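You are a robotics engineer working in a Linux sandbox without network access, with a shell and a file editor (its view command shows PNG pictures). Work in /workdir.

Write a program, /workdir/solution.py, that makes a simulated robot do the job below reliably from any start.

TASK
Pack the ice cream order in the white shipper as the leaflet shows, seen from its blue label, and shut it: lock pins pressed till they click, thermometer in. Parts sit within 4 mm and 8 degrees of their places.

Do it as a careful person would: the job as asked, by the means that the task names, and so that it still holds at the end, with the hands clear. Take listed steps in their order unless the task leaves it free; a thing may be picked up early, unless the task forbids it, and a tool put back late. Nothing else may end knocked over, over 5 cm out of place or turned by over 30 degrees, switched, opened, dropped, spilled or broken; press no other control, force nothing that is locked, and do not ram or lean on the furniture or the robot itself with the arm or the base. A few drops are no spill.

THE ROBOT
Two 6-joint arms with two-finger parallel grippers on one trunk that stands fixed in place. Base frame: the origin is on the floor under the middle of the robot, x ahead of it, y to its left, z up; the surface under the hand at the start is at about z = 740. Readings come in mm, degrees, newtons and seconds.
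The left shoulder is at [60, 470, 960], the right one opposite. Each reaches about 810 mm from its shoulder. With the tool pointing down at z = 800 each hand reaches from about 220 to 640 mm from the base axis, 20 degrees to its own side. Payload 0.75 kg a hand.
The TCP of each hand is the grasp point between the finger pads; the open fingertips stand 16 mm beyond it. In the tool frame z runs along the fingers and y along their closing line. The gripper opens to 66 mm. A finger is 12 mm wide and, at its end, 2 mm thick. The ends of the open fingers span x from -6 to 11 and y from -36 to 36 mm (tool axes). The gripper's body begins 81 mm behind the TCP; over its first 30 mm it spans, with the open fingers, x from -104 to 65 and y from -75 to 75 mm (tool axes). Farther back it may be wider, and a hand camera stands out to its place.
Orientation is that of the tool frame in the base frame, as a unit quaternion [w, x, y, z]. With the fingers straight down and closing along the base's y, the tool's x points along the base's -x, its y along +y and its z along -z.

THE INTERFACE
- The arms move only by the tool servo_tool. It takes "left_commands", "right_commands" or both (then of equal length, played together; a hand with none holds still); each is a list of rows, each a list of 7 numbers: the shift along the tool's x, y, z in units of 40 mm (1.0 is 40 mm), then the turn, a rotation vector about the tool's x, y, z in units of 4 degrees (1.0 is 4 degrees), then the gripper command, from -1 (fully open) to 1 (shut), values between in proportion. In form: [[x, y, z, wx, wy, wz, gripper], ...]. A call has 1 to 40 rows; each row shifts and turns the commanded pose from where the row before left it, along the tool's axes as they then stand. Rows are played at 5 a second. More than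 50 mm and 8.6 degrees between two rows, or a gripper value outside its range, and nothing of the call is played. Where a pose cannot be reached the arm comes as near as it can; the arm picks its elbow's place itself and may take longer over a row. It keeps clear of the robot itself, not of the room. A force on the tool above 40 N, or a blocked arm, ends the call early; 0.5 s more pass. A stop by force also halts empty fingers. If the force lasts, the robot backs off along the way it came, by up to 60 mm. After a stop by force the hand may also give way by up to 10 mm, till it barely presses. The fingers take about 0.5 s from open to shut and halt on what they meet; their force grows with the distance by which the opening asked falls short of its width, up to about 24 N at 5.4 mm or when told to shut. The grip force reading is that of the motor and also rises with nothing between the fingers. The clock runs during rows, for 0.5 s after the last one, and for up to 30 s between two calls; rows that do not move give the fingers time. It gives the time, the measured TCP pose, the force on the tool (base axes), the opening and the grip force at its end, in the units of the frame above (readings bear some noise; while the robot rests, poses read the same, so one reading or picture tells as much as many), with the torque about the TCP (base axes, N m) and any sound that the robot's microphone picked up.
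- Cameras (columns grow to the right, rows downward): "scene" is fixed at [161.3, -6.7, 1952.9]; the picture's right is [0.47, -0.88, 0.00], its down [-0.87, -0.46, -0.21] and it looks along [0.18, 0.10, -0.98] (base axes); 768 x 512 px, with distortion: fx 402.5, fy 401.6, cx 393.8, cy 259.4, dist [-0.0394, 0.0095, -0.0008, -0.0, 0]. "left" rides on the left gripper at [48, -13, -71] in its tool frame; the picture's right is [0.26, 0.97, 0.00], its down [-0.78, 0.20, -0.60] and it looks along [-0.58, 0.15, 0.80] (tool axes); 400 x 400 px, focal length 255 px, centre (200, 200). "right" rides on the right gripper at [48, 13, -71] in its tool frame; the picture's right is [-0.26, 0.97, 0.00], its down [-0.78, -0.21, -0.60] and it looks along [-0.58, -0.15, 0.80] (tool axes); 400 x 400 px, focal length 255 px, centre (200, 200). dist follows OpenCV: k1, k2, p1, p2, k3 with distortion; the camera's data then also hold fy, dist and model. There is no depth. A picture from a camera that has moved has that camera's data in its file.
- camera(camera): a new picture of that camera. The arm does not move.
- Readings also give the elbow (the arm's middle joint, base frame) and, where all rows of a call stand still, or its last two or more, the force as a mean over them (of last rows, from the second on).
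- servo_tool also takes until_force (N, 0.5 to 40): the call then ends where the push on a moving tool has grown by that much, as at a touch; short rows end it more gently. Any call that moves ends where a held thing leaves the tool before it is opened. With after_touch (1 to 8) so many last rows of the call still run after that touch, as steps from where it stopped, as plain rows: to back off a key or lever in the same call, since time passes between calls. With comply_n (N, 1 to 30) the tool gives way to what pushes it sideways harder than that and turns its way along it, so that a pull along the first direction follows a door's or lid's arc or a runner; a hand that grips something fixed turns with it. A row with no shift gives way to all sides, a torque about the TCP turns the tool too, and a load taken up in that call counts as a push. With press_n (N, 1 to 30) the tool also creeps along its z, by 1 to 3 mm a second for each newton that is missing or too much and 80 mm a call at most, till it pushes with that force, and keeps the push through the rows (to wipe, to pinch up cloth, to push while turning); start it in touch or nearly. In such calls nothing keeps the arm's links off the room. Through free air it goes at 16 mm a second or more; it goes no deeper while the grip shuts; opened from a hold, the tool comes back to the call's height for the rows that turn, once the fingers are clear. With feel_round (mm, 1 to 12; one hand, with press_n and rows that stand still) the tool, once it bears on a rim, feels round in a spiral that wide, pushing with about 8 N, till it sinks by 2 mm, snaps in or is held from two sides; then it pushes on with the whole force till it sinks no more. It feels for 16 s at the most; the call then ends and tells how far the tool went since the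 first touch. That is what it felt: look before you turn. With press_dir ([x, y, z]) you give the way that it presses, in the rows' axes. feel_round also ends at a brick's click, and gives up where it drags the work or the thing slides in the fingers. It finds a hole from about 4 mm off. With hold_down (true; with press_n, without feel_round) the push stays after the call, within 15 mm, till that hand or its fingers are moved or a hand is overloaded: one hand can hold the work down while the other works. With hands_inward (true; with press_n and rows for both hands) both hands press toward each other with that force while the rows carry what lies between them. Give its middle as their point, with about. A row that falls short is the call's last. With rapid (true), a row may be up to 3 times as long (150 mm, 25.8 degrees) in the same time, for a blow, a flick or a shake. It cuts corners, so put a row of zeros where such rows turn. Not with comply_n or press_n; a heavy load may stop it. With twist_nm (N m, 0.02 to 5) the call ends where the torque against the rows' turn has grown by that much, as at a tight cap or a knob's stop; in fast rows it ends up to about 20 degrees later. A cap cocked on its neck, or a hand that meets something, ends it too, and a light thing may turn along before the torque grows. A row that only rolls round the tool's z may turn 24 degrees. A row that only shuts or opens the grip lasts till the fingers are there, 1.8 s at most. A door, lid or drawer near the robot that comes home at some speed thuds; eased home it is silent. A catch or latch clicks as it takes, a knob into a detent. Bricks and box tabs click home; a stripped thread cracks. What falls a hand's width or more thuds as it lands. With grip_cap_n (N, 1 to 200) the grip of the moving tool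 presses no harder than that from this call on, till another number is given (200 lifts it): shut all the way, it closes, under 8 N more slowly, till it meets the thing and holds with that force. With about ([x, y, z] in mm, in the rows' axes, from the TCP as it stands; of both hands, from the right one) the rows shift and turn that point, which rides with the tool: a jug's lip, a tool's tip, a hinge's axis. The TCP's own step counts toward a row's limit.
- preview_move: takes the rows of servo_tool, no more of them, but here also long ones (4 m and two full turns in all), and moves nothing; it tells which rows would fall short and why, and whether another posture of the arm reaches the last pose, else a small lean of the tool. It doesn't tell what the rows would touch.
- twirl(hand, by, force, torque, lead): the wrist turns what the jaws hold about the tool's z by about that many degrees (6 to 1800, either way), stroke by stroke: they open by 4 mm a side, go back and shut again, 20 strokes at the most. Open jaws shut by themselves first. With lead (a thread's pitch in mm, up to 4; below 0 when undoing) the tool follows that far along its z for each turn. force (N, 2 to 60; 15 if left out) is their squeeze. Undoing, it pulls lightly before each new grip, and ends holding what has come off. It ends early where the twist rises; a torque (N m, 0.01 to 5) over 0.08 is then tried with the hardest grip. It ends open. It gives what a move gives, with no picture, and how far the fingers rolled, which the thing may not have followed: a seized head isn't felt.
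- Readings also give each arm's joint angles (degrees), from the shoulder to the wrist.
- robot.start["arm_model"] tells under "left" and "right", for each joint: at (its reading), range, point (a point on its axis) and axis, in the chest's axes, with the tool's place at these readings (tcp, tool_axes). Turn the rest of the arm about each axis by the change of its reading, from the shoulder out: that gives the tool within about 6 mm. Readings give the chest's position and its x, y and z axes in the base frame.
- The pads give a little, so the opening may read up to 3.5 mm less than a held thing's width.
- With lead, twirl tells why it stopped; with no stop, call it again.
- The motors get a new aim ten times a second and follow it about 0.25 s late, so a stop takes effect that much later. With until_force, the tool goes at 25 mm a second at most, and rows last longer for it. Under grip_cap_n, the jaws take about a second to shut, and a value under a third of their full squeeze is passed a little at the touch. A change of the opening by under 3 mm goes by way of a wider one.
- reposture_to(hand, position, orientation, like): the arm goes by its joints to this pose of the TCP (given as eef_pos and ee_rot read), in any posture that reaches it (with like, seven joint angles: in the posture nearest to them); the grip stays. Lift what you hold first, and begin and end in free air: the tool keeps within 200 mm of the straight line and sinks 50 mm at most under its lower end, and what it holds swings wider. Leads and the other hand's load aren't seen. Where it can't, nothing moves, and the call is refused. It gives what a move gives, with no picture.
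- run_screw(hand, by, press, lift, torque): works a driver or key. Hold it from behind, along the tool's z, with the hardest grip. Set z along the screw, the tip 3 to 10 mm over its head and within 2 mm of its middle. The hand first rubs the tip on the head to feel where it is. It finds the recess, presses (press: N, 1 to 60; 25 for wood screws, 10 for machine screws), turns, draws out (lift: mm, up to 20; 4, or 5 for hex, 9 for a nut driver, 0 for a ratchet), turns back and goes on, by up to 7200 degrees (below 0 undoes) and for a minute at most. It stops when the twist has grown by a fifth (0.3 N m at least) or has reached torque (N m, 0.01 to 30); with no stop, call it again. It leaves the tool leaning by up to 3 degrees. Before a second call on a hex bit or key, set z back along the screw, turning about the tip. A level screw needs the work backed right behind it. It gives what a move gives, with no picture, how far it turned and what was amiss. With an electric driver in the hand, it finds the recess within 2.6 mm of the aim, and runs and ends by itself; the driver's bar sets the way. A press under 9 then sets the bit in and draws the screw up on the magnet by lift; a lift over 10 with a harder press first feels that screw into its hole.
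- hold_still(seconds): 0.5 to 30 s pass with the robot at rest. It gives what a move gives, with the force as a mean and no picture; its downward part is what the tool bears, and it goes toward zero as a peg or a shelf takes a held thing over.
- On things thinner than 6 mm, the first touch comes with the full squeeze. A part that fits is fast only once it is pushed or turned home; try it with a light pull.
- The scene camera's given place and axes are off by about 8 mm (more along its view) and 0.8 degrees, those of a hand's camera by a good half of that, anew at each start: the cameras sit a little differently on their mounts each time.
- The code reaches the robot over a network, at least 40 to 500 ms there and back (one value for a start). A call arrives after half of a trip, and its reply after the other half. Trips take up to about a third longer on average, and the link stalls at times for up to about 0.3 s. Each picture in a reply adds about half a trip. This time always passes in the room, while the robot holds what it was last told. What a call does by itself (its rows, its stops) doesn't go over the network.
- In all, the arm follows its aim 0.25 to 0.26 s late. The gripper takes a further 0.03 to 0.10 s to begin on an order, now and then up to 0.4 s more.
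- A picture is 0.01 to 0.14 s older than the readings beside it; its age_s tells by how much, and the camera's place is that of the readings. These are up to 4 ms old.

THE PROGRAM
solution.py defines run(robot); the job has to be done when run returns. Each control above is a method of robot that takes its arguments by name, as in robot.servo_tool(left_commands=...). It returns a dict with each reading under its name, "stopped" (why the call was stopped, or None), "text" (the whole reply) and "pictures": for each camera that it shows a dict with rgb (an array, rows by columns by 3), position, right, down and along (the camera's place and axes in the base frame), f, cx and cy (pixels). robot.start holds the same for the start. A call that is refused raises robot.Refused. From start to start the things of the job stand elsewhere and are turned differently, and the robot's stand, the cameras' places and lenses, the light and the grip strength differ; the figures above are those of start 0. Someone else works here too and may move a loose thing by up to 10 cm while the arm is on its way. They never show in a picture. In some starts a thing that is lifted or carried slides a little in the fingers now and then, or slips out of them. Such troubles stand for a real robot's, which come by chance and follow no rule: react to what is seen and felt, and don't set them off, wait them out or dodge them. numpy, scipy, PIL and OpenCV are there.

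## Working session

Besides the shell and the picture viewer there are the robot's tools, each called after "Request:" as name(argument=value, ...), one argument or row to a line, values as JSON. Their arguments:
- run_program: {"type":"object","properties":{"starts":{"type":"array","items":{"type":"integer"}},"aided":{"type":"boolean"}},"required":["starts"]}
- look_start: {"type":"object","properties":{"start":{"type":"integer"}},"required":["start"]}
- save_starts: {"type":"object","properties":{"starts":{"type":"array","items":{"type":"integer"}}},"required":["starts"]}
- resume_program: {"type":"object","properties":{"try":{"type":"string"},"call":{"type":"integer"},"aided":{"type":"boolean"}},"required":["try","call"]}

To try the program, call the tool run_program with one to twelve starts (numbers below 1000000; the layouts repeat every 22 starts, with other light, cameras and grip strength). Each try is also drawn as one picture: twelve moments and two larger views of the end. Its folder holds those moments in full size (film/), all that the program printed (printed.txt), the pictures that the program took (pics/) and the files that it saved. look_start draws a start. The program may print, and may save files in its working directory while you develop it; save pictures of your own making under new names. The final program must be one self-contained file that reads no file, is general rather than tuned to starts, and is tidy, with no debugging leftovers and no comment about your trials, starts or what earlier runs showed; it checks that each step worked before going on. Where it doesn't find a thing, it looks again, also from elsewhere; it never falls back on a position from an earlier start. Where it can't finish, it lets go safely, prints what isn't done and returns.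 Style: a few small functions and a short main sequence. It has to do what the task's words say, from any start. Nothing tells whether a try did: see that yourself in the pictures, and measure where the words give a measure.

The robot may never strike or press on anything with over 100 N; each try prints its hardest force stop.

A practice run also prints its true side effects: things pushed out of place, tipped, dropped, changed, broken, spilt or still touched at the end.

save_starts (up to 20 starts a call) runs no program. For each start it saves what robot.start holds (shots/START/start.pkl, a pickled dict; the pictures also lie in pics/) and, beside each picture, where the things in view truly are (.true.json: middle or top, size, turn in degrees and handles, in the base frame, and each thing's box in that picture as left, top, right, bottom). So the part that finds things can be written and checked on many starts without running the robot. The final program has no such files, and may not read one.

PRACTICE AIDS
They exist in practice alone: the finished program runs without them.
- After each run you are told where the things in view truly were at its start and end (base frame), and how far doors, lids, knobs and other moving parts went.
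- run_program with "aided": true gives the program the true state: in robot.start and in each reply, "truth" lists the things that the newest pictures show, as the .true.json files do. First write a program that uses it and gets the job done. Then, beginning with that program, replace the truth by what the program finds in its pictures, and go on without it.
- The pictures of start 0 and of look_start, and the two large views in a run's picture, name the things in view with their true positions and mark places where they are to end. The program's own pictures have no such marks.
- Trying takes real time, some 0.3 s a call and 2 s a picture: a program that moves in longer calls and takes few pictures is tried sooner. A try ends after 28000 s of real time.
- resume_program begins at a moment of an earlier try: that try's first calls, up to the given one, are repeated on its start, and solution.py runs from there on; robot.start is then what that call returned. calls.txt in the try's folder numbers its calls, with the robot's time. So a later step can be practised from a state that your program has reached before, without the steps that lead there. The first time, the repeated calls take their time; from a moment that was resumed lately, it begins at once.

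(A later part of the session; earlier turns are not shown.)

View /workdir/tmp/m0.png

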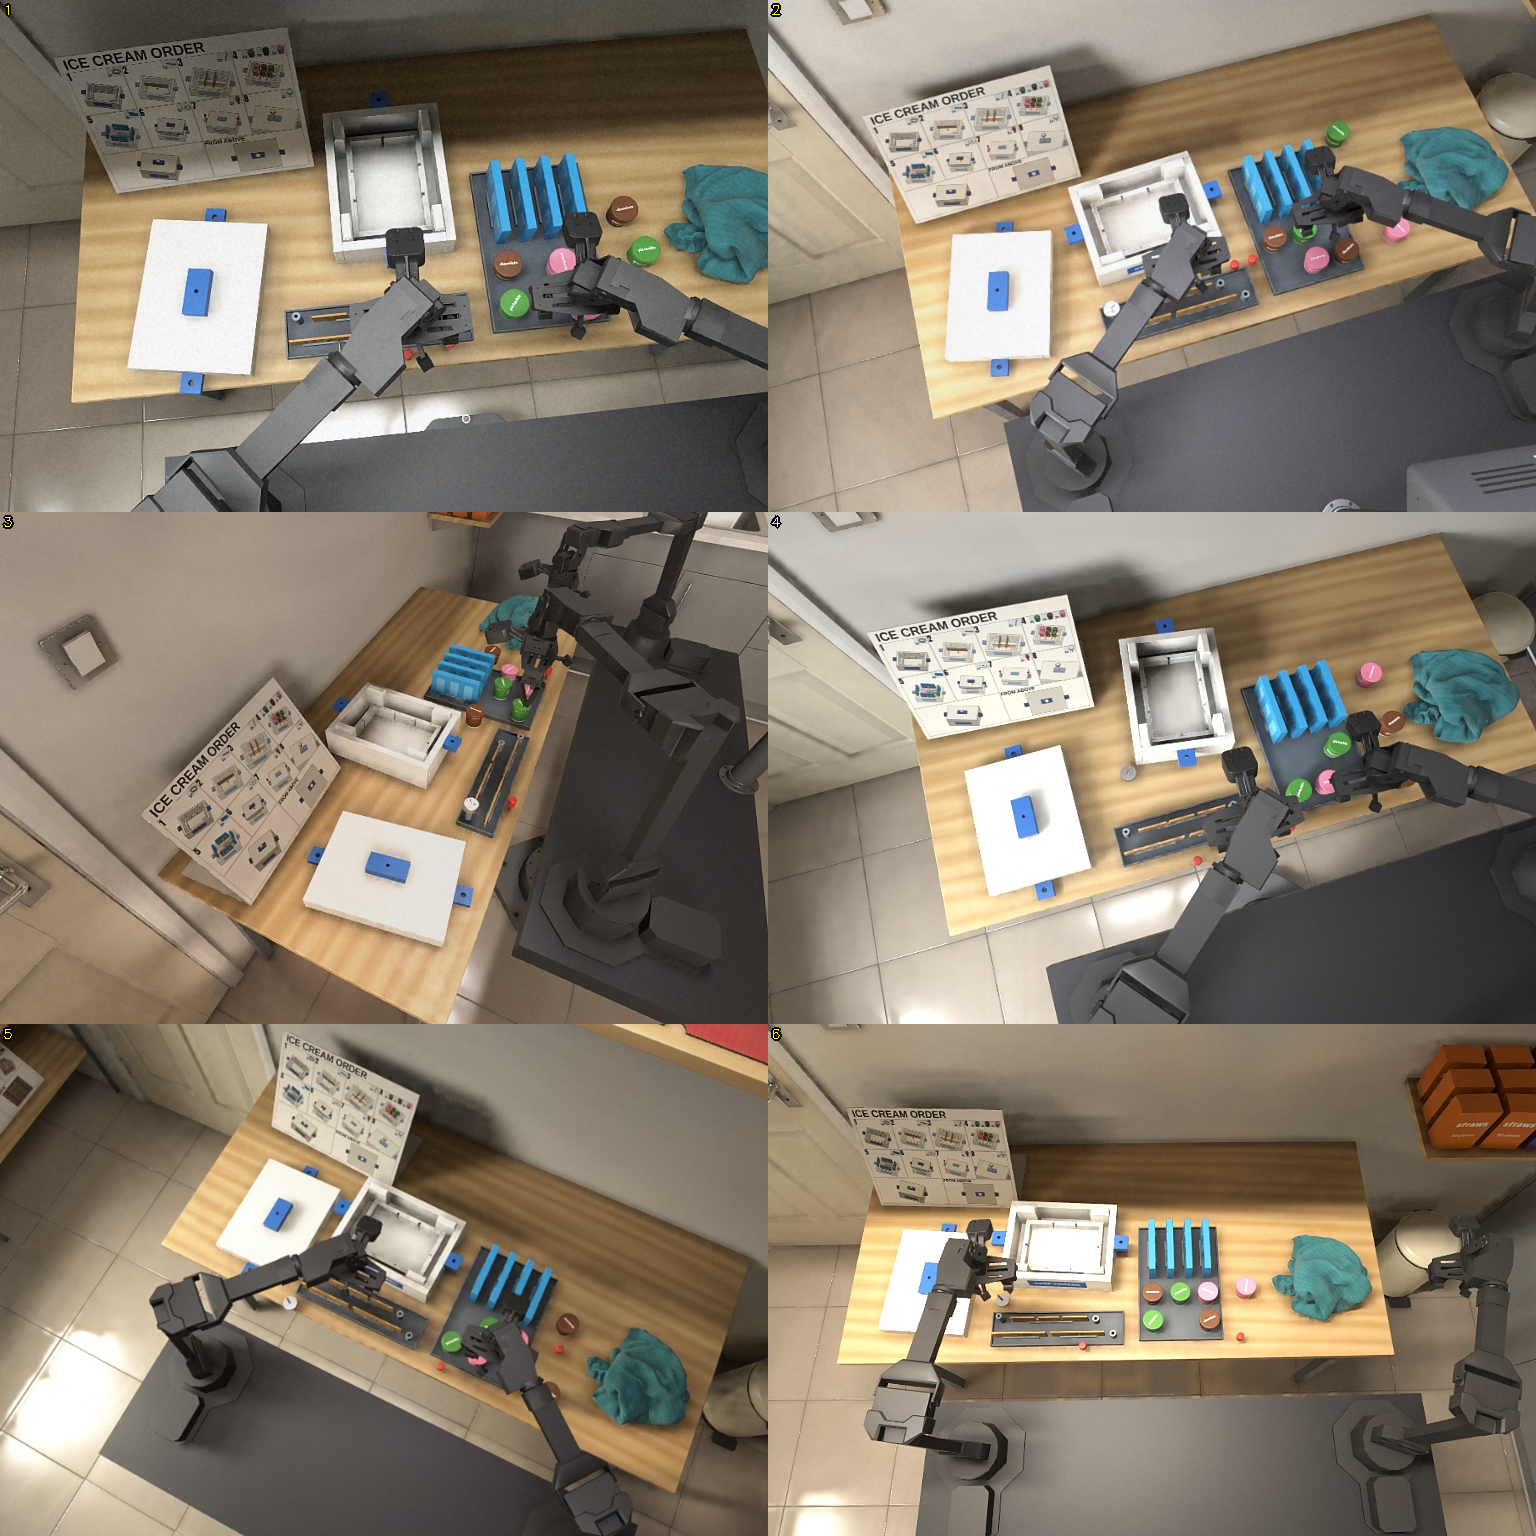

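View /workdir/tmp/m1.png

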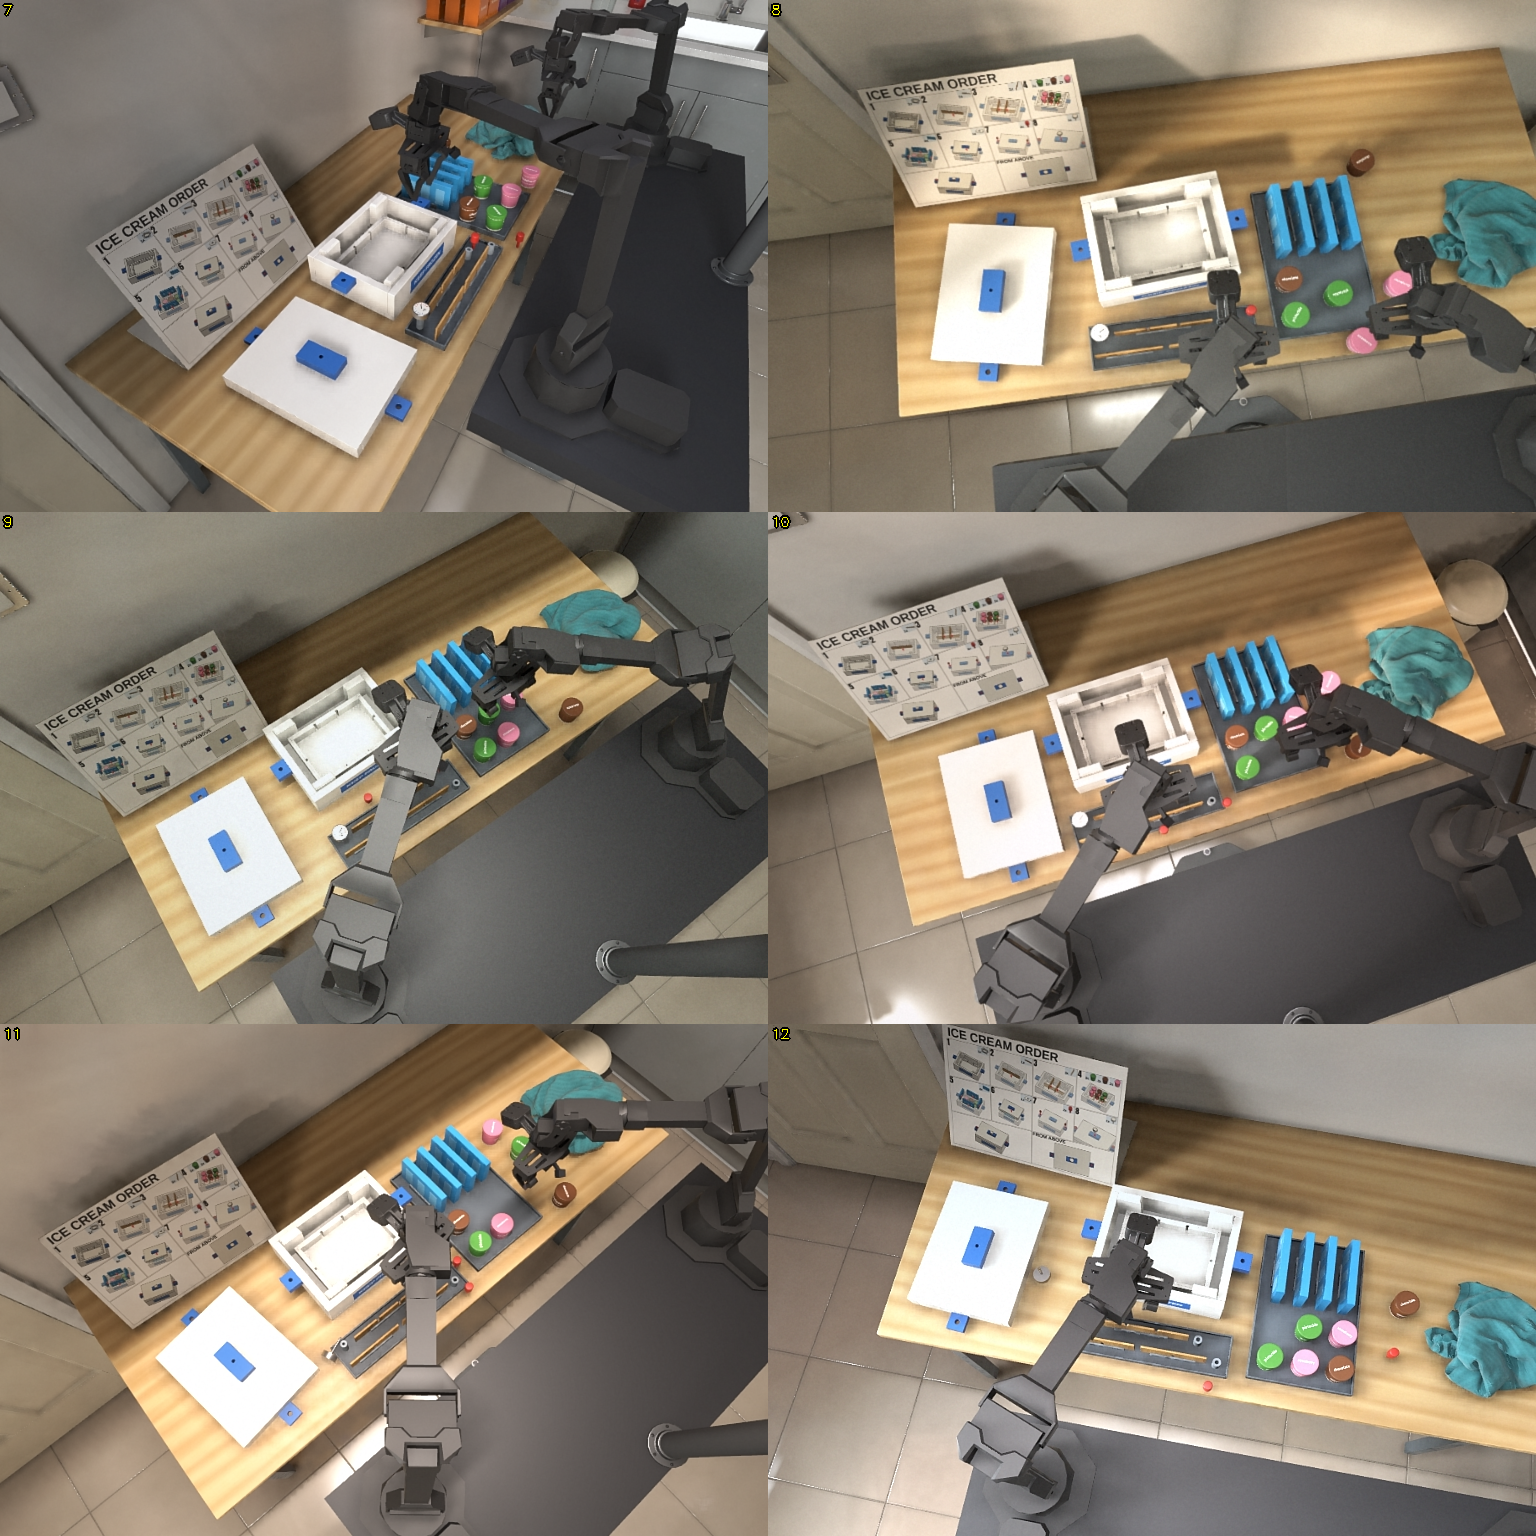

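View /workdir/tmp/m2.png

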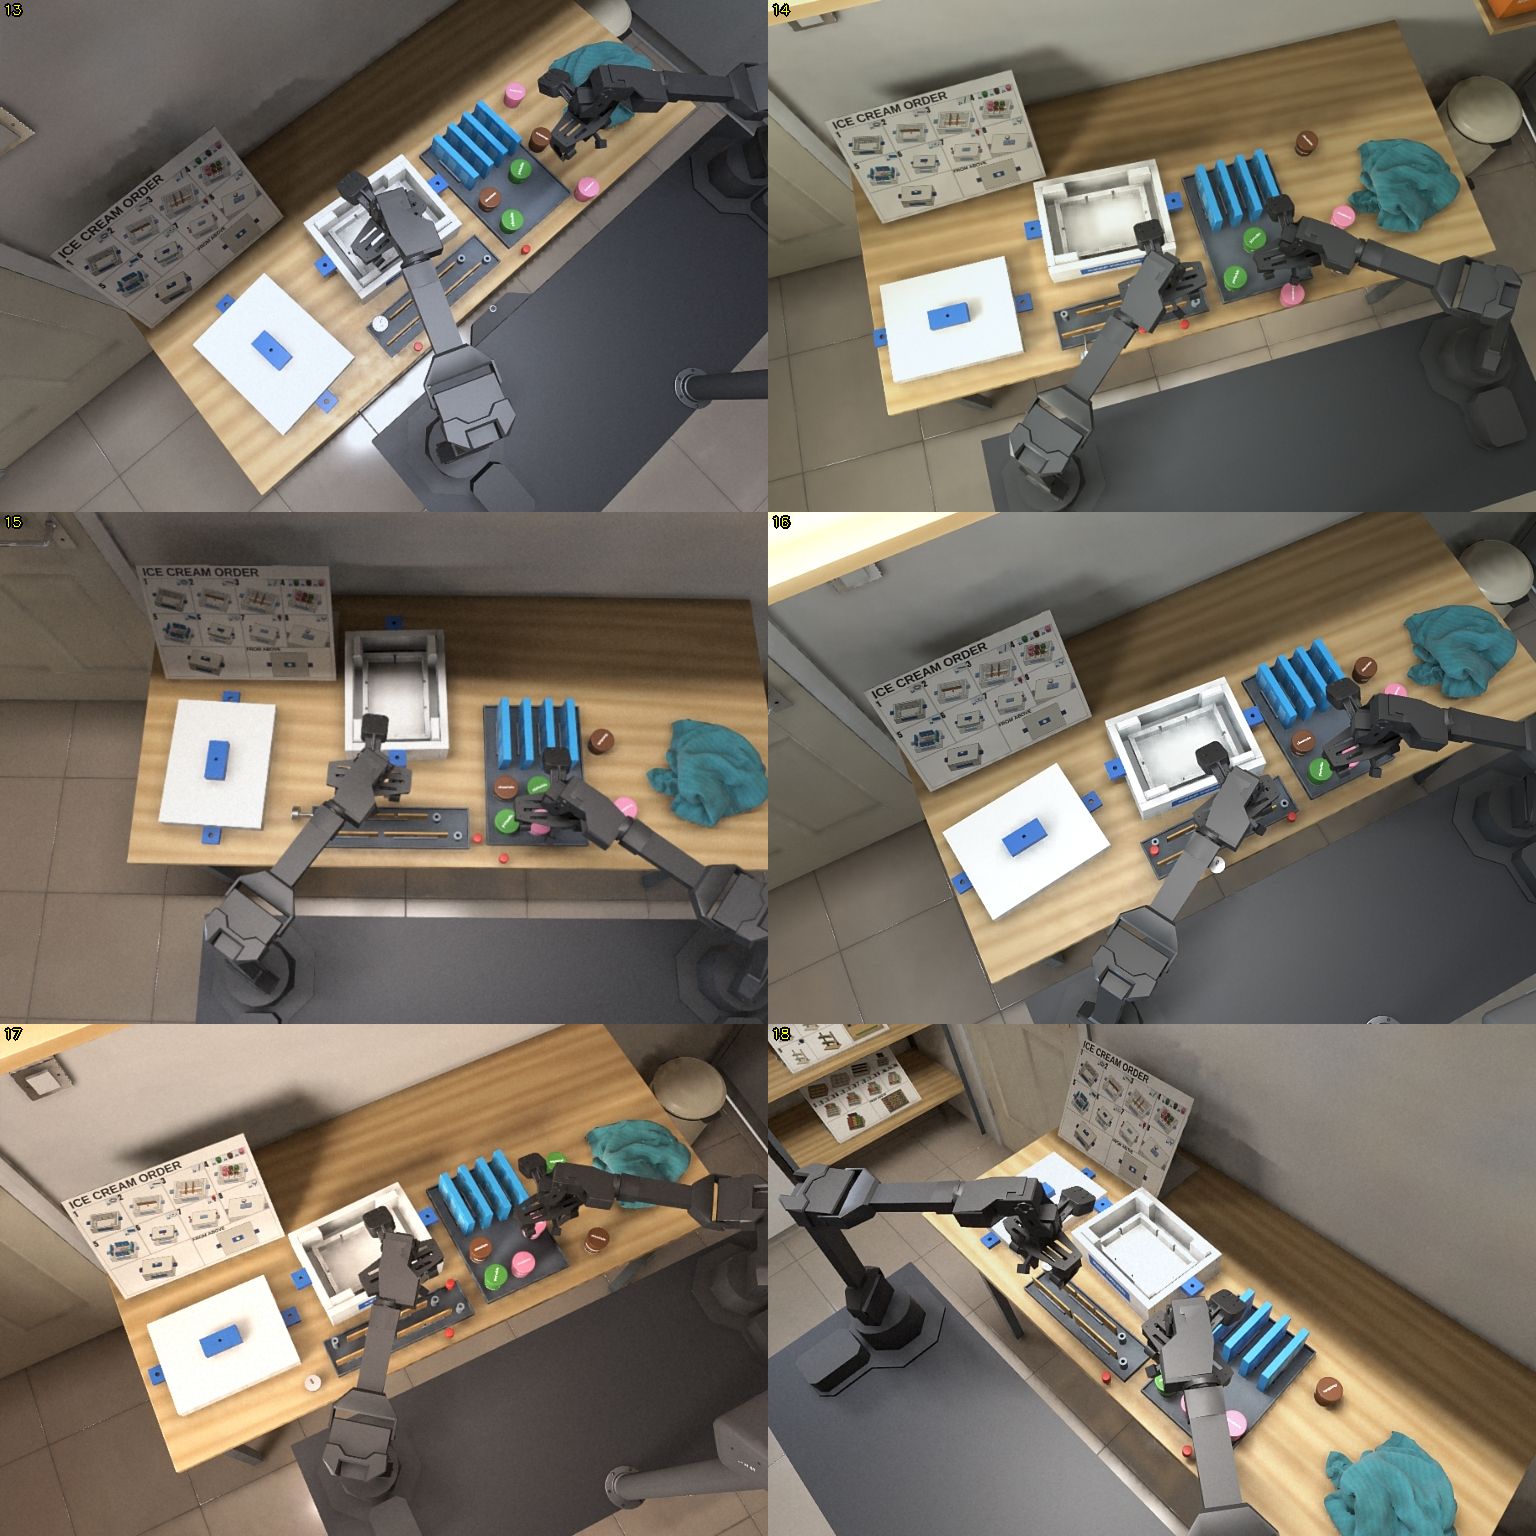

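View /workdir/tmp/m3.png

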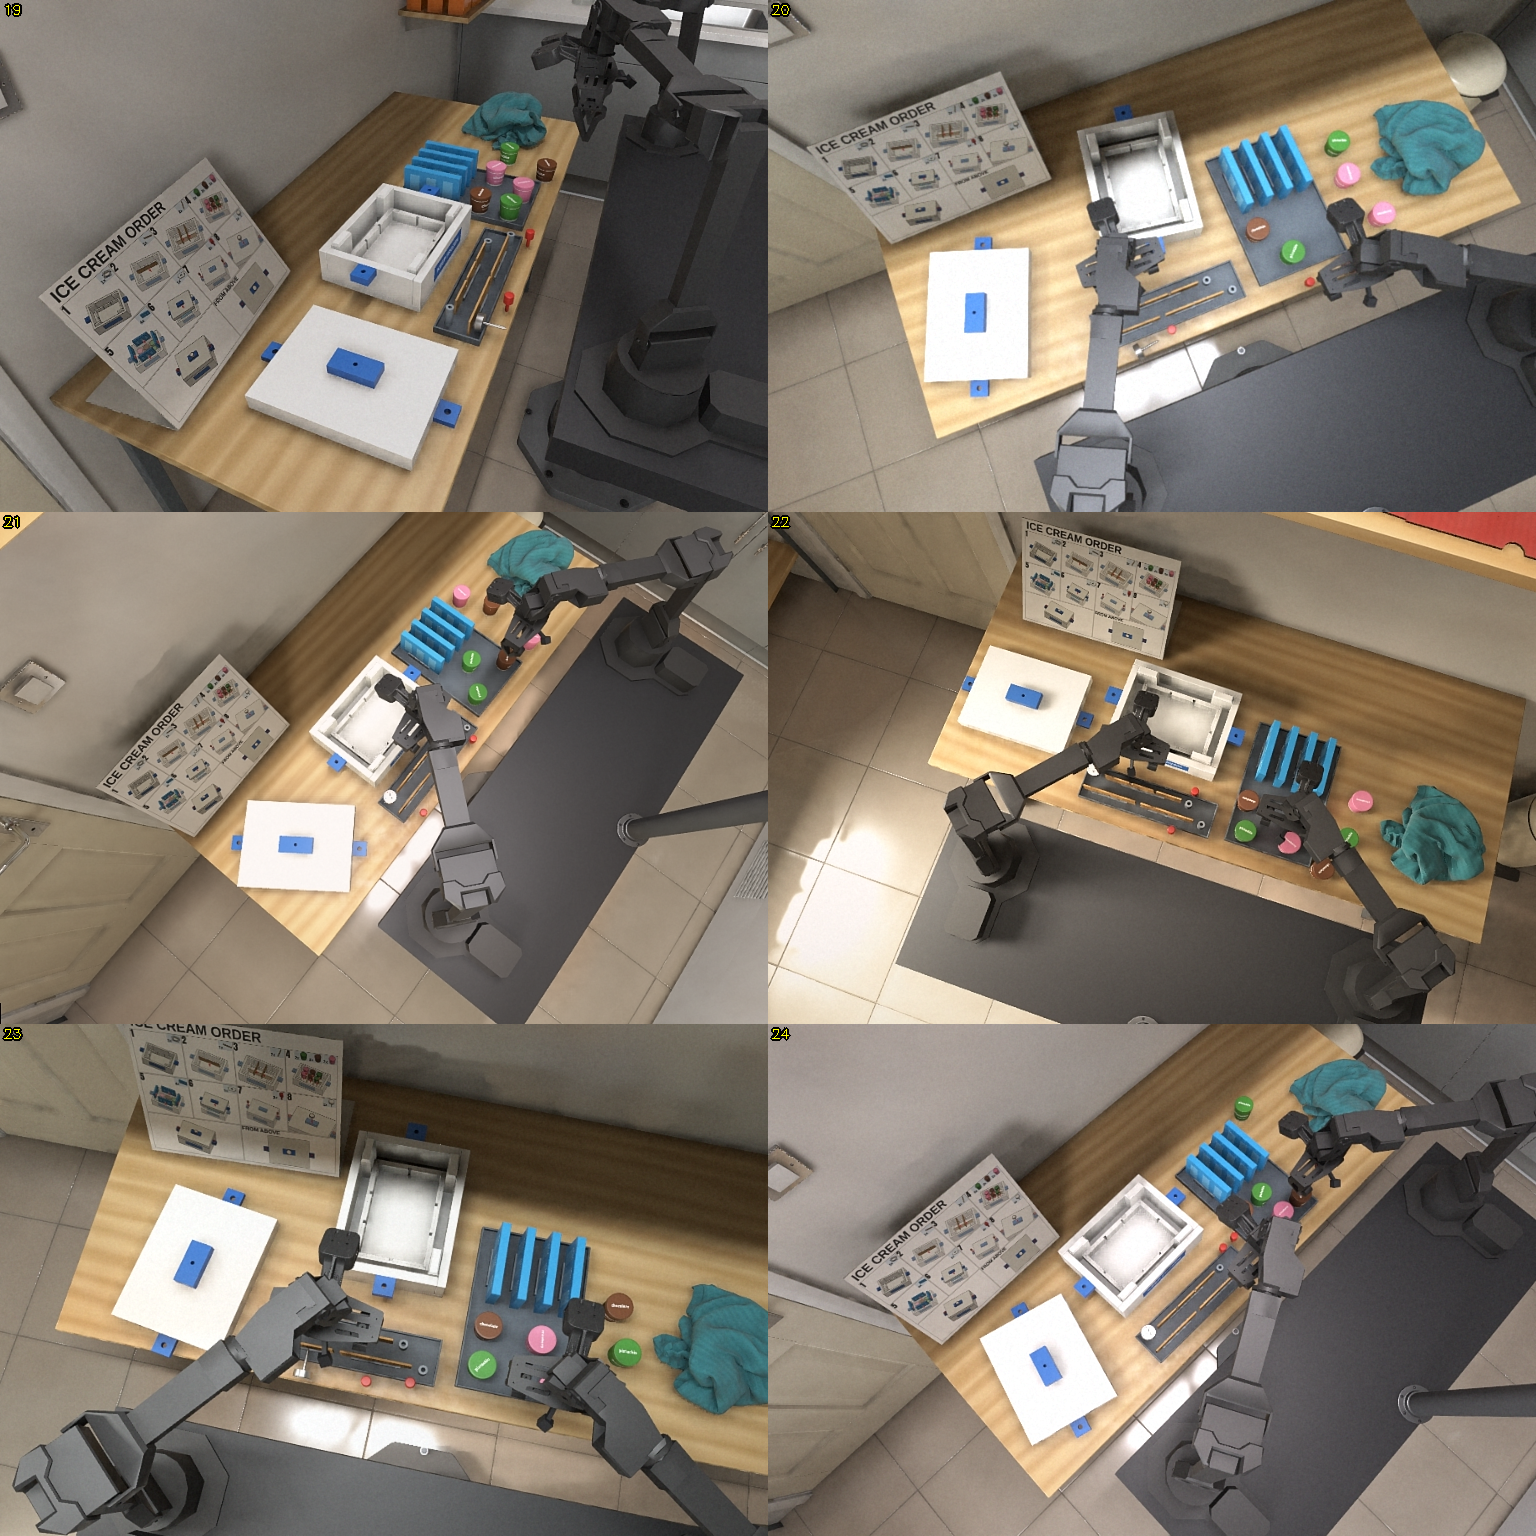

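```bash
cd /workdir; python3 -c "
import json,pickle
for i in range(40):
    seen={}
    for c in ['scene','left','right']:
        t=json.load(open(f'shots/{i}/pics/000_{c}.true.json'))['things']
        for x in t:
            if 'pin' in x['name'] or 'therm' in x['name'] or not any(k in x['name'] for k in ['shipper','brick','cup','divider']):
                seen[(x['name'],tuple(x['centre']))]=x
    print(i)
    for x in seen.values(): print('   ',{k:v for k,v in x.items() if k!='box'})
" | head -150;  python3 -c "
import json,pickle
for i in range(40):
    d=pickle.load(open(f'shots/{i}/start.pkl','rb'))
    p=d['pictures']['scene']
    print(i,d['left_eef_pos'],d['right_eef_pos'],d['chest position'],p['position'],p['f'],d['pictures']['left']['f'],d['arm_model']['left']['point'][0])
"
```

```text
0
    {'name': 'dial thermometer', 'centre': [359.0, 322.0, 778.0], 'size': [38.0, 38.0, 59.0], 'yaw': -90.0, 'tilt': 0, 'foot_top_z': [749.0, 808.0]}
1
    {'name': 'dial thermometer', 'centre': [331.0, 297.0, 760.0], 'size': [38.0, 38.0, 59.0], 'yaw': -90.0, 'tilt': 93, 'foot_top_z': [736.0, 783.0]}
2
    {'name': 'dial thermometer', 'centre': [359.0, 322.0, 778.0], 'size': [38.0, 38.0, 59.0], 'yaw': -90.0, 'tilt': 0, 'foot_top_z': [749.0, 808.0]}
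3
    {'name': 'dial thermometer', 'centre': [359.0, 322.0, 778.0], 'size': [38.0, 38.0, 59.0], 'yaw': -90.0, 'tilt': 0, 'foot_top_z': [749.0, 808.0]}
4
    {'name': 'dial thermometer', 'centre': [551.0, 331.0, 769.0], 'size': [38.0, 38.0, 59.0], 'yaw': -19.0, 'tilt': 180, 'foot_top_z': [740.0, 799.0]}
5
    {'name': 'dial thermometer', 'centre': [306.0, 399.0, 769.0], 'size': [38.0, 38.0, 59.0], 'yaw': -163.0, 'tilt': 180, 'foot_top_z': [740.0, 799.0]}
6
    {'name': 'dial thermometer', 'centre': [468.0, 479.0, 769.0], 'size': [38.0, 38.0, 59.0], 'yaw': 154.0, 'tilt': 180, 'foot_top_z': [740.0, 799.0]}
7
    {'name': 'dial thermometer', 'centre': [359.0, 422.0, 778.0], 'size': [38.0, 38.0, 59.0], 'yaw': -90.0, 'tilt': 0, 'foot_top_z': [749.0, 808.0]}
8
    {'name': 'dial thermometer', 'centre': [409.0, 372.0, 778.0], 'size': [38.0, 38.0, 59.0], 'yaw': -90.0, 'tilt': 0, 'foot_top_z': [749.0, 808.0]}
9
    {'name': 'dial thermometer', 'centre': [359.0, 322.0, 778.0], 'size': [38.0, 38.0, 59.0], 'yaw': -90.0, 'tilt': 0, 'foot_top_z': [749.0, 808.0]}
10
    {'name': 'dial thermometer', 'centre': [359.0, 322.0, 778.0], 'size': [38.0, 38.0, 59.0], 'yaw': -90.0, 'tilt': 0, 'foot_top_z': [749.0, 808.0]}
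11
    {'name': 'dial thermometer', 'centre': [423.0, 392.0, 760.0], 'size': [38.0, 38.0, 59.0], 'yaw': -161.0, 'tilt': 94, 'foot_top_z': [738.0, 783.0]}
12
    {'name': 'dial thermometer', 'centre': [497.0, 587.0, 769.0], 'size': [38.0, 38.0, 59.0], 'yaw': -122.0, 'tilt': 180, 'foot_top_z': [740.0, 799.0]}
13
    {'name': 'dial thermometer', 'centre': [359.0, 422.0, 778.0], 'size': [38.0, 38.0, 59.0], 'yaw': -90.0, 'tilt': 0, 'foot_top_z': [749.0, 808.0]}
14
    {'name': 'dial thermometer', 'centre': [331.0, 343.0, 759.0], 'size': [38.0, 38.0, 59.0], 'yaw': -98.0, 'tilt': 93, 'foot_top_z': [736.0, 783.0]}
15
    {'name': 'dial thermometer', 'centre': [410.0, 412.0, 759.0], 'size': [38.0, 38.0, 59.0], 'yaw': -168.0, 'tilt': 93, 'foot_top_z': [736.0, 782.0]}
16
    {'name': 'dial thermometer', 'centre': [259.0, 119.0, 769.0], 'size': [38.0, 38.0, 59.0], 'yaw': -170.0, 'tilt': 180, 'foot_top_z': [740.0, 799.0]}
17
    {'name': 'dial thermometer', 'centre': [299.0, 508.0, 769.0], 'size': [38.0, 38.0, 59.0], 'yaw': -172.0, 'tilt': 180, 'foot_top_z': [740.0, 799.0]}
18
    {'name': 'dial thermometer', 'centre': [409.0, 372.0, 778.0], 'size': [38.0, 38.0, 59.0], 'yaw': -90.0, 'tilt': 0, 'foot_top_z': [749.0, 808.0]}
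19
    {'name': 'dial thermometer', 'centre': [327.0, 361.0, 768.0], 'size': [38.0, 38.0, 59.0], 'yaw': 93.0, 'tilt': 93, 'foot_top_z': [740.0, 795.0]}
20
    {'name': 'dial thermometer', 'centre': [313.0, 299.0, 759.0], 'size': [38.0, 38.0, 59.0], 'yaw': -170.0, 'tilt': 93, 'foot_top_z': [731.0, 788.0]}
21
    {'name': 'dial thermometer', 'centre': [359.0, 322.0, 778.0], 'size': [38.0, 38.0, 59.0], 'yaw': -90.0, 'tilt': 0, 'foot_top_z': [749.0, 808.0]}
    {'name': 'lock pin', 'centre': [277.0, 37.0, 763.0], 'size': [20.0, 20.0, 47.0], 'yaw': -135.0, 'tilt': 0, 'foot_top_z': [740.0, 787.0]}
22
    {'name': 'dial thermometer', 'centre': [359.0, 322.0, 778.0], 'size': [38.0, 38.0, 59.0], 'yaw': -90.0, 'tilt': 0, 'foot_top_z': [749.0, 808.0]}
23
    {'name': 'dial thermometer', 'centre': [331.0, 297.0, 760.0], 'size': [38.0, 38.0, 59.0], 'yaw': -90.0, 'tilt': 93, 'foot_top_z': [736.0, 783.0]}
24
    {'name': 'dial thermometer', 'centre': [359.0, 322.0, 778.0], 'size': [38.0, 38.0, 59.0], 'yaw': -90.0, 'tilt': 0, 'foot_top_z': [749.0, 808.0]}
25
    {'name': 'dial thermometer', 'centre': [359.0, 322.0, 778.0], 'size': [38.0, 38.0, 59.0], 'yaw': -90.0, 'tilt': 0, 'foot_top_z': [749.0, 808.0]}
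26
    {'name': 'dial thermometer', 'centre': [551.0, 331.0, 769.0], 'size': [38.0, 38.0, 59.0], 'yaw': -19.0, 'tilt': 180, 'foot_top_z': [740.0, 799.0]}
27
    {'name': 'dial thermometer', 'centre': [306.0, 399.0, 769.0], 'size': [38.0, 38.0, 59.0], 'yaw': -163.0, 'tilt': 180, 'foot_top_z': [740.0, 799.0]}
28
    {'name': 'dial thermometer', 'centre': [468.0, 479.0, 769.0], 'size': [38.0, 38.0, 59.0], 'yaw': 154.0, 'tilt': 180, 'foot_top_z': [740.0, 799.0]}
29
    {'name': 'dial thermometer', 'centre': [359.0, 422.0, 778.0], 'size': [38.0, 38.0, 59.0], 'yaw': -90.0, 'tilt': 0, 'foot_top_z': [749.0, 808.0]}
30
    {'name': 'dial thermometer', 'centre': [409.0, 372.0, 778.0], 'size': [38.0, 38.0, 59.0], 'yaw': -90.0, 'tilt': 0, 'foot_top_z': [749.0, 808.0]}
31
    {'name': 'dial thermometer', 'centre': [359.0, 322.0, 778.0], 'size': [38.0, 38.0, 59.0], 'yaw': -90.0, 'tilt': 0, 'foot_top_z': [749.0, 808.0]}
32
    {'name': 'dial thermometer', 'centre': [359.0, 322.0, 778.0], 'size': [38.0, 38.0, 59.0], 'yaw': -90.0, 'tilt': 0, 'foot_top_z': [749.0, 808.0]}
33
    {'name': 'dial thermometer', 'centre': [423.0, 392.0, 760.0], 'size': [38.0, 38.0, 59.0], 'yaw': -161.0, 'tilt': 94, 'foot_top_z': [738.0, 783.0]}
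34
    {'name': 'dial thermometer', 'centre': [497.0, 587.0, 769.0], 'size': [38.0, 38.0, 59.0], 'yaw': -122.0, 'tilt': 180, 'foot_top_z': [740.0, 799.0]}
35
    {'name': 'dial thermometer', 'centre': [359.0, 422.0, 778.0], 'size': [38.0, 38.0, 59.0], 'yaw': -90.0, 'tilt': 0, 'foot_top_z': [749.0, 808.0]}
36
    {'name': 'dial thermometer', 'centre': [331.0, 343.0, 759.0], 'size': [38.0, 38.0, 59.0], 'yaw': -98.0, 'tilt': 93, 'foot_top_z': [736.0, 783.0]}
37
    {'name': 'dial thermometer', 'centre': [410.0, 412.0, 759.0], 'size': [38.0, 38.0, 59.0], 'yaw': -168.0, 'tilt': 93, 'foot_top_z': [736.0, 782.0]}
38
    {'name': 'dial thermometer', 'centre': [259.0, 119.0, 769.0], 'size': [38.0, 38.0, 59.0], 'yaw': -170.0, 'tilt': 180, 'foot_top_z': [740.0, 799.0]}
39
    {'name': 'dial thermometer', 'centre': [299.0, 508.0, 769.0], 'size': [38.0, 38.0, 59.0], 'yaw': -172.0, 'tilt': 180, 'foot_top_z': [740.0, 799.0]}
0 [383.0, 168.9, 980.1] [324.5, -141.0, 1013.7] [0.1, 0.1, 960.0] [ 161.3   -6.7 1952.9] 402.5 254.6 [60.0, 470.0, -48.0]
1 [306.7, 178.0, 1075.7] [341.7, -89.5, 980.9] [-0.0, -0.2, 960.0] [ 153.   206.6 1911.2] 604.0 254.6 [60.0, 470.0, -48.0]
2 [304.8, 180.9, 1070.9] [332.7, -120.8, 1040.2] [-0.1, 0.0, 960.0] [ -63.   319.3 2262.2] 673.1 254.6 [60.0, 470.0, -48.1]
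3 [315.2, 162.0, 1040.4] [325.2, -141.0, 1041.7] [-0.0, -0.0, 960.0] [ 271.5  919.  1606.1] 413.4 254.6 [60.0, 470.0, -48.0]
4 [310.8, 170.6, 1080.5] [342.9, -86.1, 980.9] [-0.1, 0.1, 960.0] [ 242.1  343.2 1943.4] 506.1 254.6 [60.0, 470.0, -48.1]
5 [360.5, 211.3, 1026.9] [328.6, -131.9, 1041.5] [-0.2, 0.2, 960.1] [  30.7  -58.9 2272.5] 582.6 254.6 [60.0, 470.0, -48.1]
6 [408.2, 422.0, 1005.1] [395.4, -610.6, 1026.3] [0.0, 0.0, 960.1] [  10.3   54.2 2098.2] 510.7 254.6 [60.0, 470.0, -48.0]
7 [427.2, 314.8, 1027.9] [280.6, -73.2, 1057.2] [0.1, 0.0, 959.9] [ 107.4 1012.6 1549.3] 460.5 254.6 [60.0, 470.0, -48.1]
8 [319.2, 153.7, 1027.3] [326.6, -137.1, 1057.9] [-0.0, 0.2, 960.0] [ 263.7  263.6 1969.9] 569.3 254.6 [60.0, 470.0, -48.0]
9 [317.2, 159.2, 1085.4] [344.4, -81.7, 1023.9] [-0.0, -0.0, 959.9] [  41.6  384.  1943.1] 511.5 254.6 [60.0, 470.0, -48.0]
10 [314.3, 163.1, 1075.8] [325.2, -140.6, 1034.7] [0.1, 0.0, 960.1] [ 180.9  185.4 1996.9] 523.9 254.6 [60.0, 470.0, -48.1]
11 [376.4, 182.9, 1017.3] [386.4, -159.2, 981.0] [-0.1, 0.1, 959.9] [ 139.9  451.9 1917.5] 510.3 254.6 [60.0, 470.0, -48.0]
12 [390.9, 355.9, 1019.2] [392.3, -613.5, 964.4] [-0.1, 0.2, 959.8] [  64.5  235.2 2101.6] 642.0 254.6 [60.0, 470.0, -48.0]
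13 [430.7, 329.9, 1048.1] [344.6, -82.7, 1037.6] [-0.0, 0.1, 959.9] [ 211.9  520.6 1962. ] 509.4 254.6 [60.0, 470.0, -48.1]
14 [314.3, 164.5, 1099.4] [339.3, -100.5, 980.1] [0.1, 0.0, 959.8] [  38.6  271.5 2331.3] 673.1 254.6 [60.0, 470.0, -48.1]
15 [396.9, 262.0, 1015.8] [344.5, -80.9, 981.8] [-0.2, 0.1, 960.0] [  64.6  204.1 2249.9] 673.1 254.6 [60.0, 470.0, -48.1]
16 [272.4, 99.4, 1056.8] [259.7, -130.2, 1098.2] [0.1, -0.1, 960.0] [  36.8  366.1 2262.9] 673.1 254.6 [60.0, 470.0, -48.0]
17 [318.5, 271.0, 1107.3] [346.0, -73.1, 979.6] [0.2, 0.0, 960.0] [ -51.4  455.9 2290.5] 673.1 254.6 [60.0, 470.0, -48.1]
18 [309.0, 173.1, 1068.4] [332.5, -121.1, 1042.9] [-0.0, -0.0, 959.9] [  93.9 -325.2 1807.1] 513.0 254.6 [60.0, 470.0, -48.0]
19 [260.8, 128.1, 1092.0] [281.6, -68.5, 1055.5] [0.1, -0.0, 959.9] [ 217.2 1075.6 1498.1] 519.8 254.6 [60.0, 470.0, -48.0]
20 [442.1, 286.2, 1001.6] [279.9, -76.8, 1056.4] [-0.2, 0.1, 960.1] [ 247.3  285.9 1983.2] 527.9 254.6 [60.0, 470.0, -48.0]
21 [367.8, 199.6, 1039.1] [329.4, -131.0, 1046.8] [-0.1, 0.1, 960.1] [ 234.3  478.8 1959.5] 423.7 254.6 [60.0, 470.0, -48.1]
22 [363.8, 206.8, 1015.1] [321.2, -149.2, 1018.4] [-0.1, -0.1, 959.9] [  40.1   43.9 2294.7] 601.5 254.6 [60.0, 470.0, -48.0]
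23 [354.7, 222.1, 1076.7] [334.1, -115.2, 1053.2] [0.1, -0.1, 959.9] [ 211.7  107.1 1928.3] 590.1 254.6 [60.0, 470.0, -48.0]
24 [267.7, 112.4, 1075.2] [321.9, -147.8, 1019.7] [0.1, 0.1, 959.9] [ 196.9  429.2 1944.7] 464.8 254.6 [60.0, 470.0, -48.1]
25 [360.9, 211.8, 1017.3] [277.6, -83.3, 1062.9] [-0.0, -0.0, 959.8] [-115.2 -973.2 2176.8] 673.1 254.6 [60.0, 470.0, -48.1]
26 [311.5, 169.5, 1054.9] [344.2, -79.7, 980.7] [-0.1, 0.1, 960.0] [ 405.8 1066.5 1502.2] 465.7 254.6 [60.0, 470.0, -48.0]
27 [327.0, 135.1, 1007.8] [338.2, -104.8, 1047.5] [-0.1, 0.0, 959.8] [ 152.3  914.3 1624.2] 495.2 254.6 [60.0, 470.0, -48.0]
28 [333.3, 314.2, 1038.5] [287.8, -36.0, 1060.7] [0.1, -0.2, 960.1] [  72.1  455.9 2303. ] 673.1 254.6 [60.0, 470.0, -48.0]
29 [443.5, 376.7, 1043.3] [341.4, -93.9, 1033.3] [0.2, -0.0, 960.2] [  59.3  389.6 1914.2] 591.5 254.6 [60.0, 470.0, -48.1]
30 [320.6, 150.6, 1016.9] [349.5, -689.3, 1017.7] [-0.0, -0.1, 959.9] [ 152.4   44.4 2102.1] 648.7 254.6 [60.0, 470.0, -48.0]
31 [315.6, 162.3, 1099.3] [324.2, -142.4, 1003.6] [0.2, 0.2, 959.7] [ 201.9  393.1 1981.8] 486.8 254.6 [60.0, 470.0, -48.0]
32 [261.1, 126.5, 1082.0] [388.8, -154.6, 979.8] [-0.0, 0.0, 960.1] [  52.6  121.7 2328. ] 673.1 254.6 [60.0, 470.0, -48.0]
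33 [312.3, 168.2, 1069.6] [332.5, -121.8, 981.3] [-0.1, -0.1, 960.1] [-116.7  288.7 2227.4] 673.1 254.6 [60.0, 470.0, -48.1]
34 [431.4, 396.5, 1069.2] [349.7, -52.9, 979.1] [0.1, -0.0, 960.0] [ 292.   686.5 1934.4] 443.4 254.6 [60.0, 470.0, -48.0]
35 [351.0, 227.1, 1046.9] [285.9, -48.7, 1054.6] [-0.2, -0.2, 959.9] [ 214.6  345.  1994.4] 545.9 254.6 [60.0, 470.0, -48.0]
36 [415.1, 300.5, 1008.3] [331.5, -124.3, 1044.3] [0.1, -0.1, 959.9] [  55.8   90.4 1960.8] 502.7 254.6 [60.0, 470.0, -48.0]
37 [354.7, 222.0, 1070.0] [270.2, -105.6, 1081.5] [0.0, -0.2, 960.0] [ 152.3  553.  2230.2] 652.1 254.6 [60.0, 470.0, -48.0]
38 [269.9, 105.1, 1074.2] [370.4, -195.9, 1026.9] [0.1, -0.0, 960.1] [ 247.   480.1 1903.5] 418.0 254.6 [60.0, 470.0, -48.1]
39 [362.1, 266.1, 1066.0] [349.6, -56.8, 979.4] [0.1, -0.1, 960.0] [  67.6  526.2 1941.4] 521.8 254.6 [60.0, 470.0, -48.0]
```

```bash
cd /workdir; cat > solution.py <<'E'
import numpy as np, pickle, time, os, sys
from scipy.spatial.transform import Rotation as Rot
def pose(r,h):
    q=r[h+'_ee_rot']; return np.array(r[h+'_eef_pos'],float), Rot.from_quat([q[1],q[2],q[3],q[0]]).as_matrix()
def rows(p0,R0,p1,R1,g,step=30,ang=6):
    rv=Rot.from_matrix(R0.T@R1).as_rotvec()
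    n=int(max(1,np.ceil(np.linalg.norm(p1-p0)/step),np.ceil(np.degrees(np.linalg.norm(rv))/ang)))
    out=[];R=R0
    for i in range(n):
        out.append([*(R.T@(p1-p0)/n/40),*(np.degrees(rv)/n/4),g]); R=R@Rot.from_rotvec(rv/n).as_matrix()
    return [[float(v) for v in r] for r in out]
D=np.diag([-1.,1,-1])
def ori(yaw=0,pitch=0): return Rot.from_euler('z',yaw,degrees=True).as_matrix()@Rot.from_euler('y',-pitch,degrees=True).as_matrix()@D
def run(robot):
    print(os.getcwd(),os.listdir('.'),sys.version,[a for a in dir(robot) if not a.startswith('_')])
    r=robot.start
    print(r.keys()); print(r.get('truth'))
    p,R=pose(r,'left')
    for tp,tR in [([600,520,1050],ori(0,10)),([650,520,1000],ori(0,15)),([680,440,1020],ori(0,15)),([680,600,1020],ori(0,15)),([680,600,930],ori(0,15)),([680,440,930],ori(0,15)),([450,170,980],ori(0,0))]:
        tp=np.array(tp,float)
        t=time.time()
        r=robot.servo_tool(left_commands=rows(p,R,tp,tR,-1)); p,R=tp,tR
        mp,mR=pose(r,'left')
        print(time.time()-t,r['time'],tp,mp-tp,Rot.from_matrix(mR@tR.T).as_rotvec(degrees=True),list(r['pictures']),r['stopped'])
        t=time.time()
        c=robot.camera(camera='left'); print(time.time()-t)
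    print(r['text']); print(r.keys())
    print(c['text']); print(c.keys()); print(c.get('truth'))
    print(robot.preview_move(left_commands=[[-15,0,0,0,0,0,-1]]))
E
```

```text
(no output)
```

Request:
run_program(
  starts=[0],
  aided=true,
)

```text
start 0: the program ran to its end; ended at 14 s after 15 calls; force stops 0; side effects: none; picture: runs/003_start0/film.png
truly, at the start (base frame, mm): insulated shipper middle [557.0, 171.0, 788.0], turned -91.0 degrees; shipper lid middle [493.0, 574.0, 768.0], turned -90.0 degrees; slim ice brick middle [549.0, -90.0, 789.0], turned 0.0 degrees; slim ice brick middle [549.0, -140.0, 789.0], turned 0.0 degrees; slim ice brick middle [549.0, -190.0, 789.0], turned 0.0 degrees; slim ice brick middle [549.0, -240.0, 789.0], turned 0.0 degrees; strawberry ice cream cup middle [334.0, -208.0, 774.0], turned -112.0 degrees; strawberry ice cream cup middle [498.0, -360.0, 766.0], turned 93.0 degrees; chocolate ice cream cup middle [298.0, -307.0, 766.0], turned 148.0 degrees; chocolate ice cream cup middle [406.0, -78.0, 774.0], turned 87.0 degrees; pistachio ice cream cup middle [328.0, -93.0, 774.0], turned -99.0 degrees; pistachio ice cream cup middle [392.0, -347.0, 766.0], turned -18.0 degrees; long card divider middle [356.0, 190.0, 768.0], turned -90.0 degrees; short card divider middle [314.0, 268.0, 768.0], turned -90.0 degrees; short card divider middle [314.0, 112.0, 768.0], turned -90.0 degrees; dial thermometer middle [359.0, 322.0, 778.0], turned -90.0 degrees
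truly, at the end (base frame, mm): insulated shipper middle [557.0, 171.0, 788.0], turned -91.0 degrees; shipper lid middle [493.0, 574.0, 768.0], turned -90.0 degrees; slim ice brick middle [549.0, -90.0, 789.0], turned 0.0 degrees; slim ice brick middle [549.0, -140.0, 789.0], turned 0.0 degrees; slim ice brick middle [549.0, -190.0, 789.0], turned 0.0 degrees; slim ice brick middle [549.0, -240.0, 789.0], turned 0.0 degrees; strawberry ice cream cup middle [334.0, -208.0, 774.0], turned -112.0 degrees; strawberry ice cream cup middle [498.0, -360.0, 766.0], turned 93.0 degrees; chocolate ice cream cup middle [298.0, -307.0, 766.0], turned 148.0 degrees; chocolate ice cream cup middle [406.0, -78.0, 774.0], turned 87.0 degrees; pistachio ice cream cup middle [328.0, -93.0, 774.0], turned -99.0 degrees; pistachio ice cream cup middle [392.0, -347.0, 766.0], turned -18.0 degrees; long card divider middle [356.0, 190.0, 768.0], turned -90.0 degrees; short card divider middle [314.0, 268.0, 768.0], turned -90.0 degrees; short card divider middle [314.0, 112.0, 768.0], turned -90.0 degrees; lock pin middle [389.0, 59.0, 763.0], turned -110.0 degrees
tched; short by 551.0 mm and 0.0 degrees; no clear posture reaches the last pose from here)', 'truth': [{'name': 'insulated shipper', 'centre': [557.0, 171.0, 788.0], 'size': [376.0, 234.0, 97.0], 'yaw': -91.0, 'tilt': 0, 'foot_top_z': [740.0, 837.0]}, {'name': 'shipper lid', 'centre': [493.0, 574.0, 768.0], 'size': [376.0, 234.0, 56.0], 'yaw': -90.0, 'tilt': 0, 'foot_top_z': [740.0, 796.0]}, {'name': 'slim ice brick', 'centre': [549.0, -90.0, 789.0], 'size': [150.0, 18.0, 82.0], 'yaw': 0.0, 'tilt': 0, 'foot_top_z': [748.0, 830.0]}, {'name': 'slim ice brick', 'centre': [549.0, -140.0, 789.0], 'size': [150.0, 18.0, 82.0], 'yaw':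 0.0, 'tilt': 0, 'foot_top_z': [748.0, 830.0]}, {'name': 'slim ice brick', 'centre': [549.0, -190.0, 789.0], 'size': [150.0, 18.0, 82.0], 'yaw': 0.0, 'tilt': 0, 'foot_top_z': [748.0, 830.0]}, {'name': 'slim ice brick', 'centre': [549.0, -240.0, 789.0], 'size': [150.0, 18.0, 82.0], 'yaw': 0.0, 'tilt': 0, 'foot_top_z': [748.0, 830.0]}, {'name': 'strawberry ice cream cup', 'centre': [334.0, -208.0, 774.0], 'size': [54.0, 54.0, 52.0], 'yaw': -112.0, 'tilt': 0, 'foot_top_z': [748.0, 800.0]}, {'name': 'strawberry ice cream cup', 'centre': [498.0, -360.0, 766.0], 'size': [54.0, 54.0, 52.0], 'yaw': 93.0, 'tilt': 0, 'foot_top_z': [740.0, 792.0]}, {'name': 'chocolate ice cream cup', 'centre': [298.0, -307.0, 766.0], 'size': [54.0, 54.0, 52.0], 'yaw': 148.0, 'tilt': 0, 'foot_top_z': [740.0, 792.0]}, {'name': 'chocolate ice cream cup', 'centre': [406.0, -78.0, 774.0], 'size': [54.0, 54.0, 52.0], 'yaw': 87.0, 'tilt': 0, 'foot_top_z': [748.0, 800.0]}, {'name': 'pistachio ice cream cup', 'centre': [328.0, -93.0, 774.0], 'size': [54.0, 54.0, 52.0], 'yaw': -99.0, 'tilt': 0, 'foot_top_z': [748.0, 800.0]}, {'name': 'pistachio ice cream cup', 'centre': [392.0, -347.0, 766.0], 'size': [54.0, 54.0, 52.0], 'yaw': -18.0, 'tilt': 0, 'foot_top_z': [740.0, 792.0]}, {'name': 'long card divider', 'centre': [356.0, 190.0, 768.0], 'size': [208.0, 4.0, 40.0], 'yaw': -90.0, 'tilt': 0, 'foot_top_z': [748.0, 788.0]}, {'name': 'short card divider', 'centre': [314.0, 268.0, 768.0], 'size': [142.0, 4.0, 40.0], 'yaw': -90.0, 'tilt': 0, 'foot_top_z': [748.0, 788.0]}, {'name': 'short card divider', 'centre': [314.0, 112.0, 768.0], 'size': [142.0, 4.0, 40.0], 'yaw': -90.0, 'tilt': 0, 'foot_top_z': [748.0, 788.0]}, {'name': 'dial thermometer', 'centre': [359.0, 322.0, 778.0], 'size': [38.0, 38.0, 59.0], 'yaw': -90.0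, 'tilt': 0, 'foot_top_z': [749.0, 808.0]}], 'pictures': {}}
```

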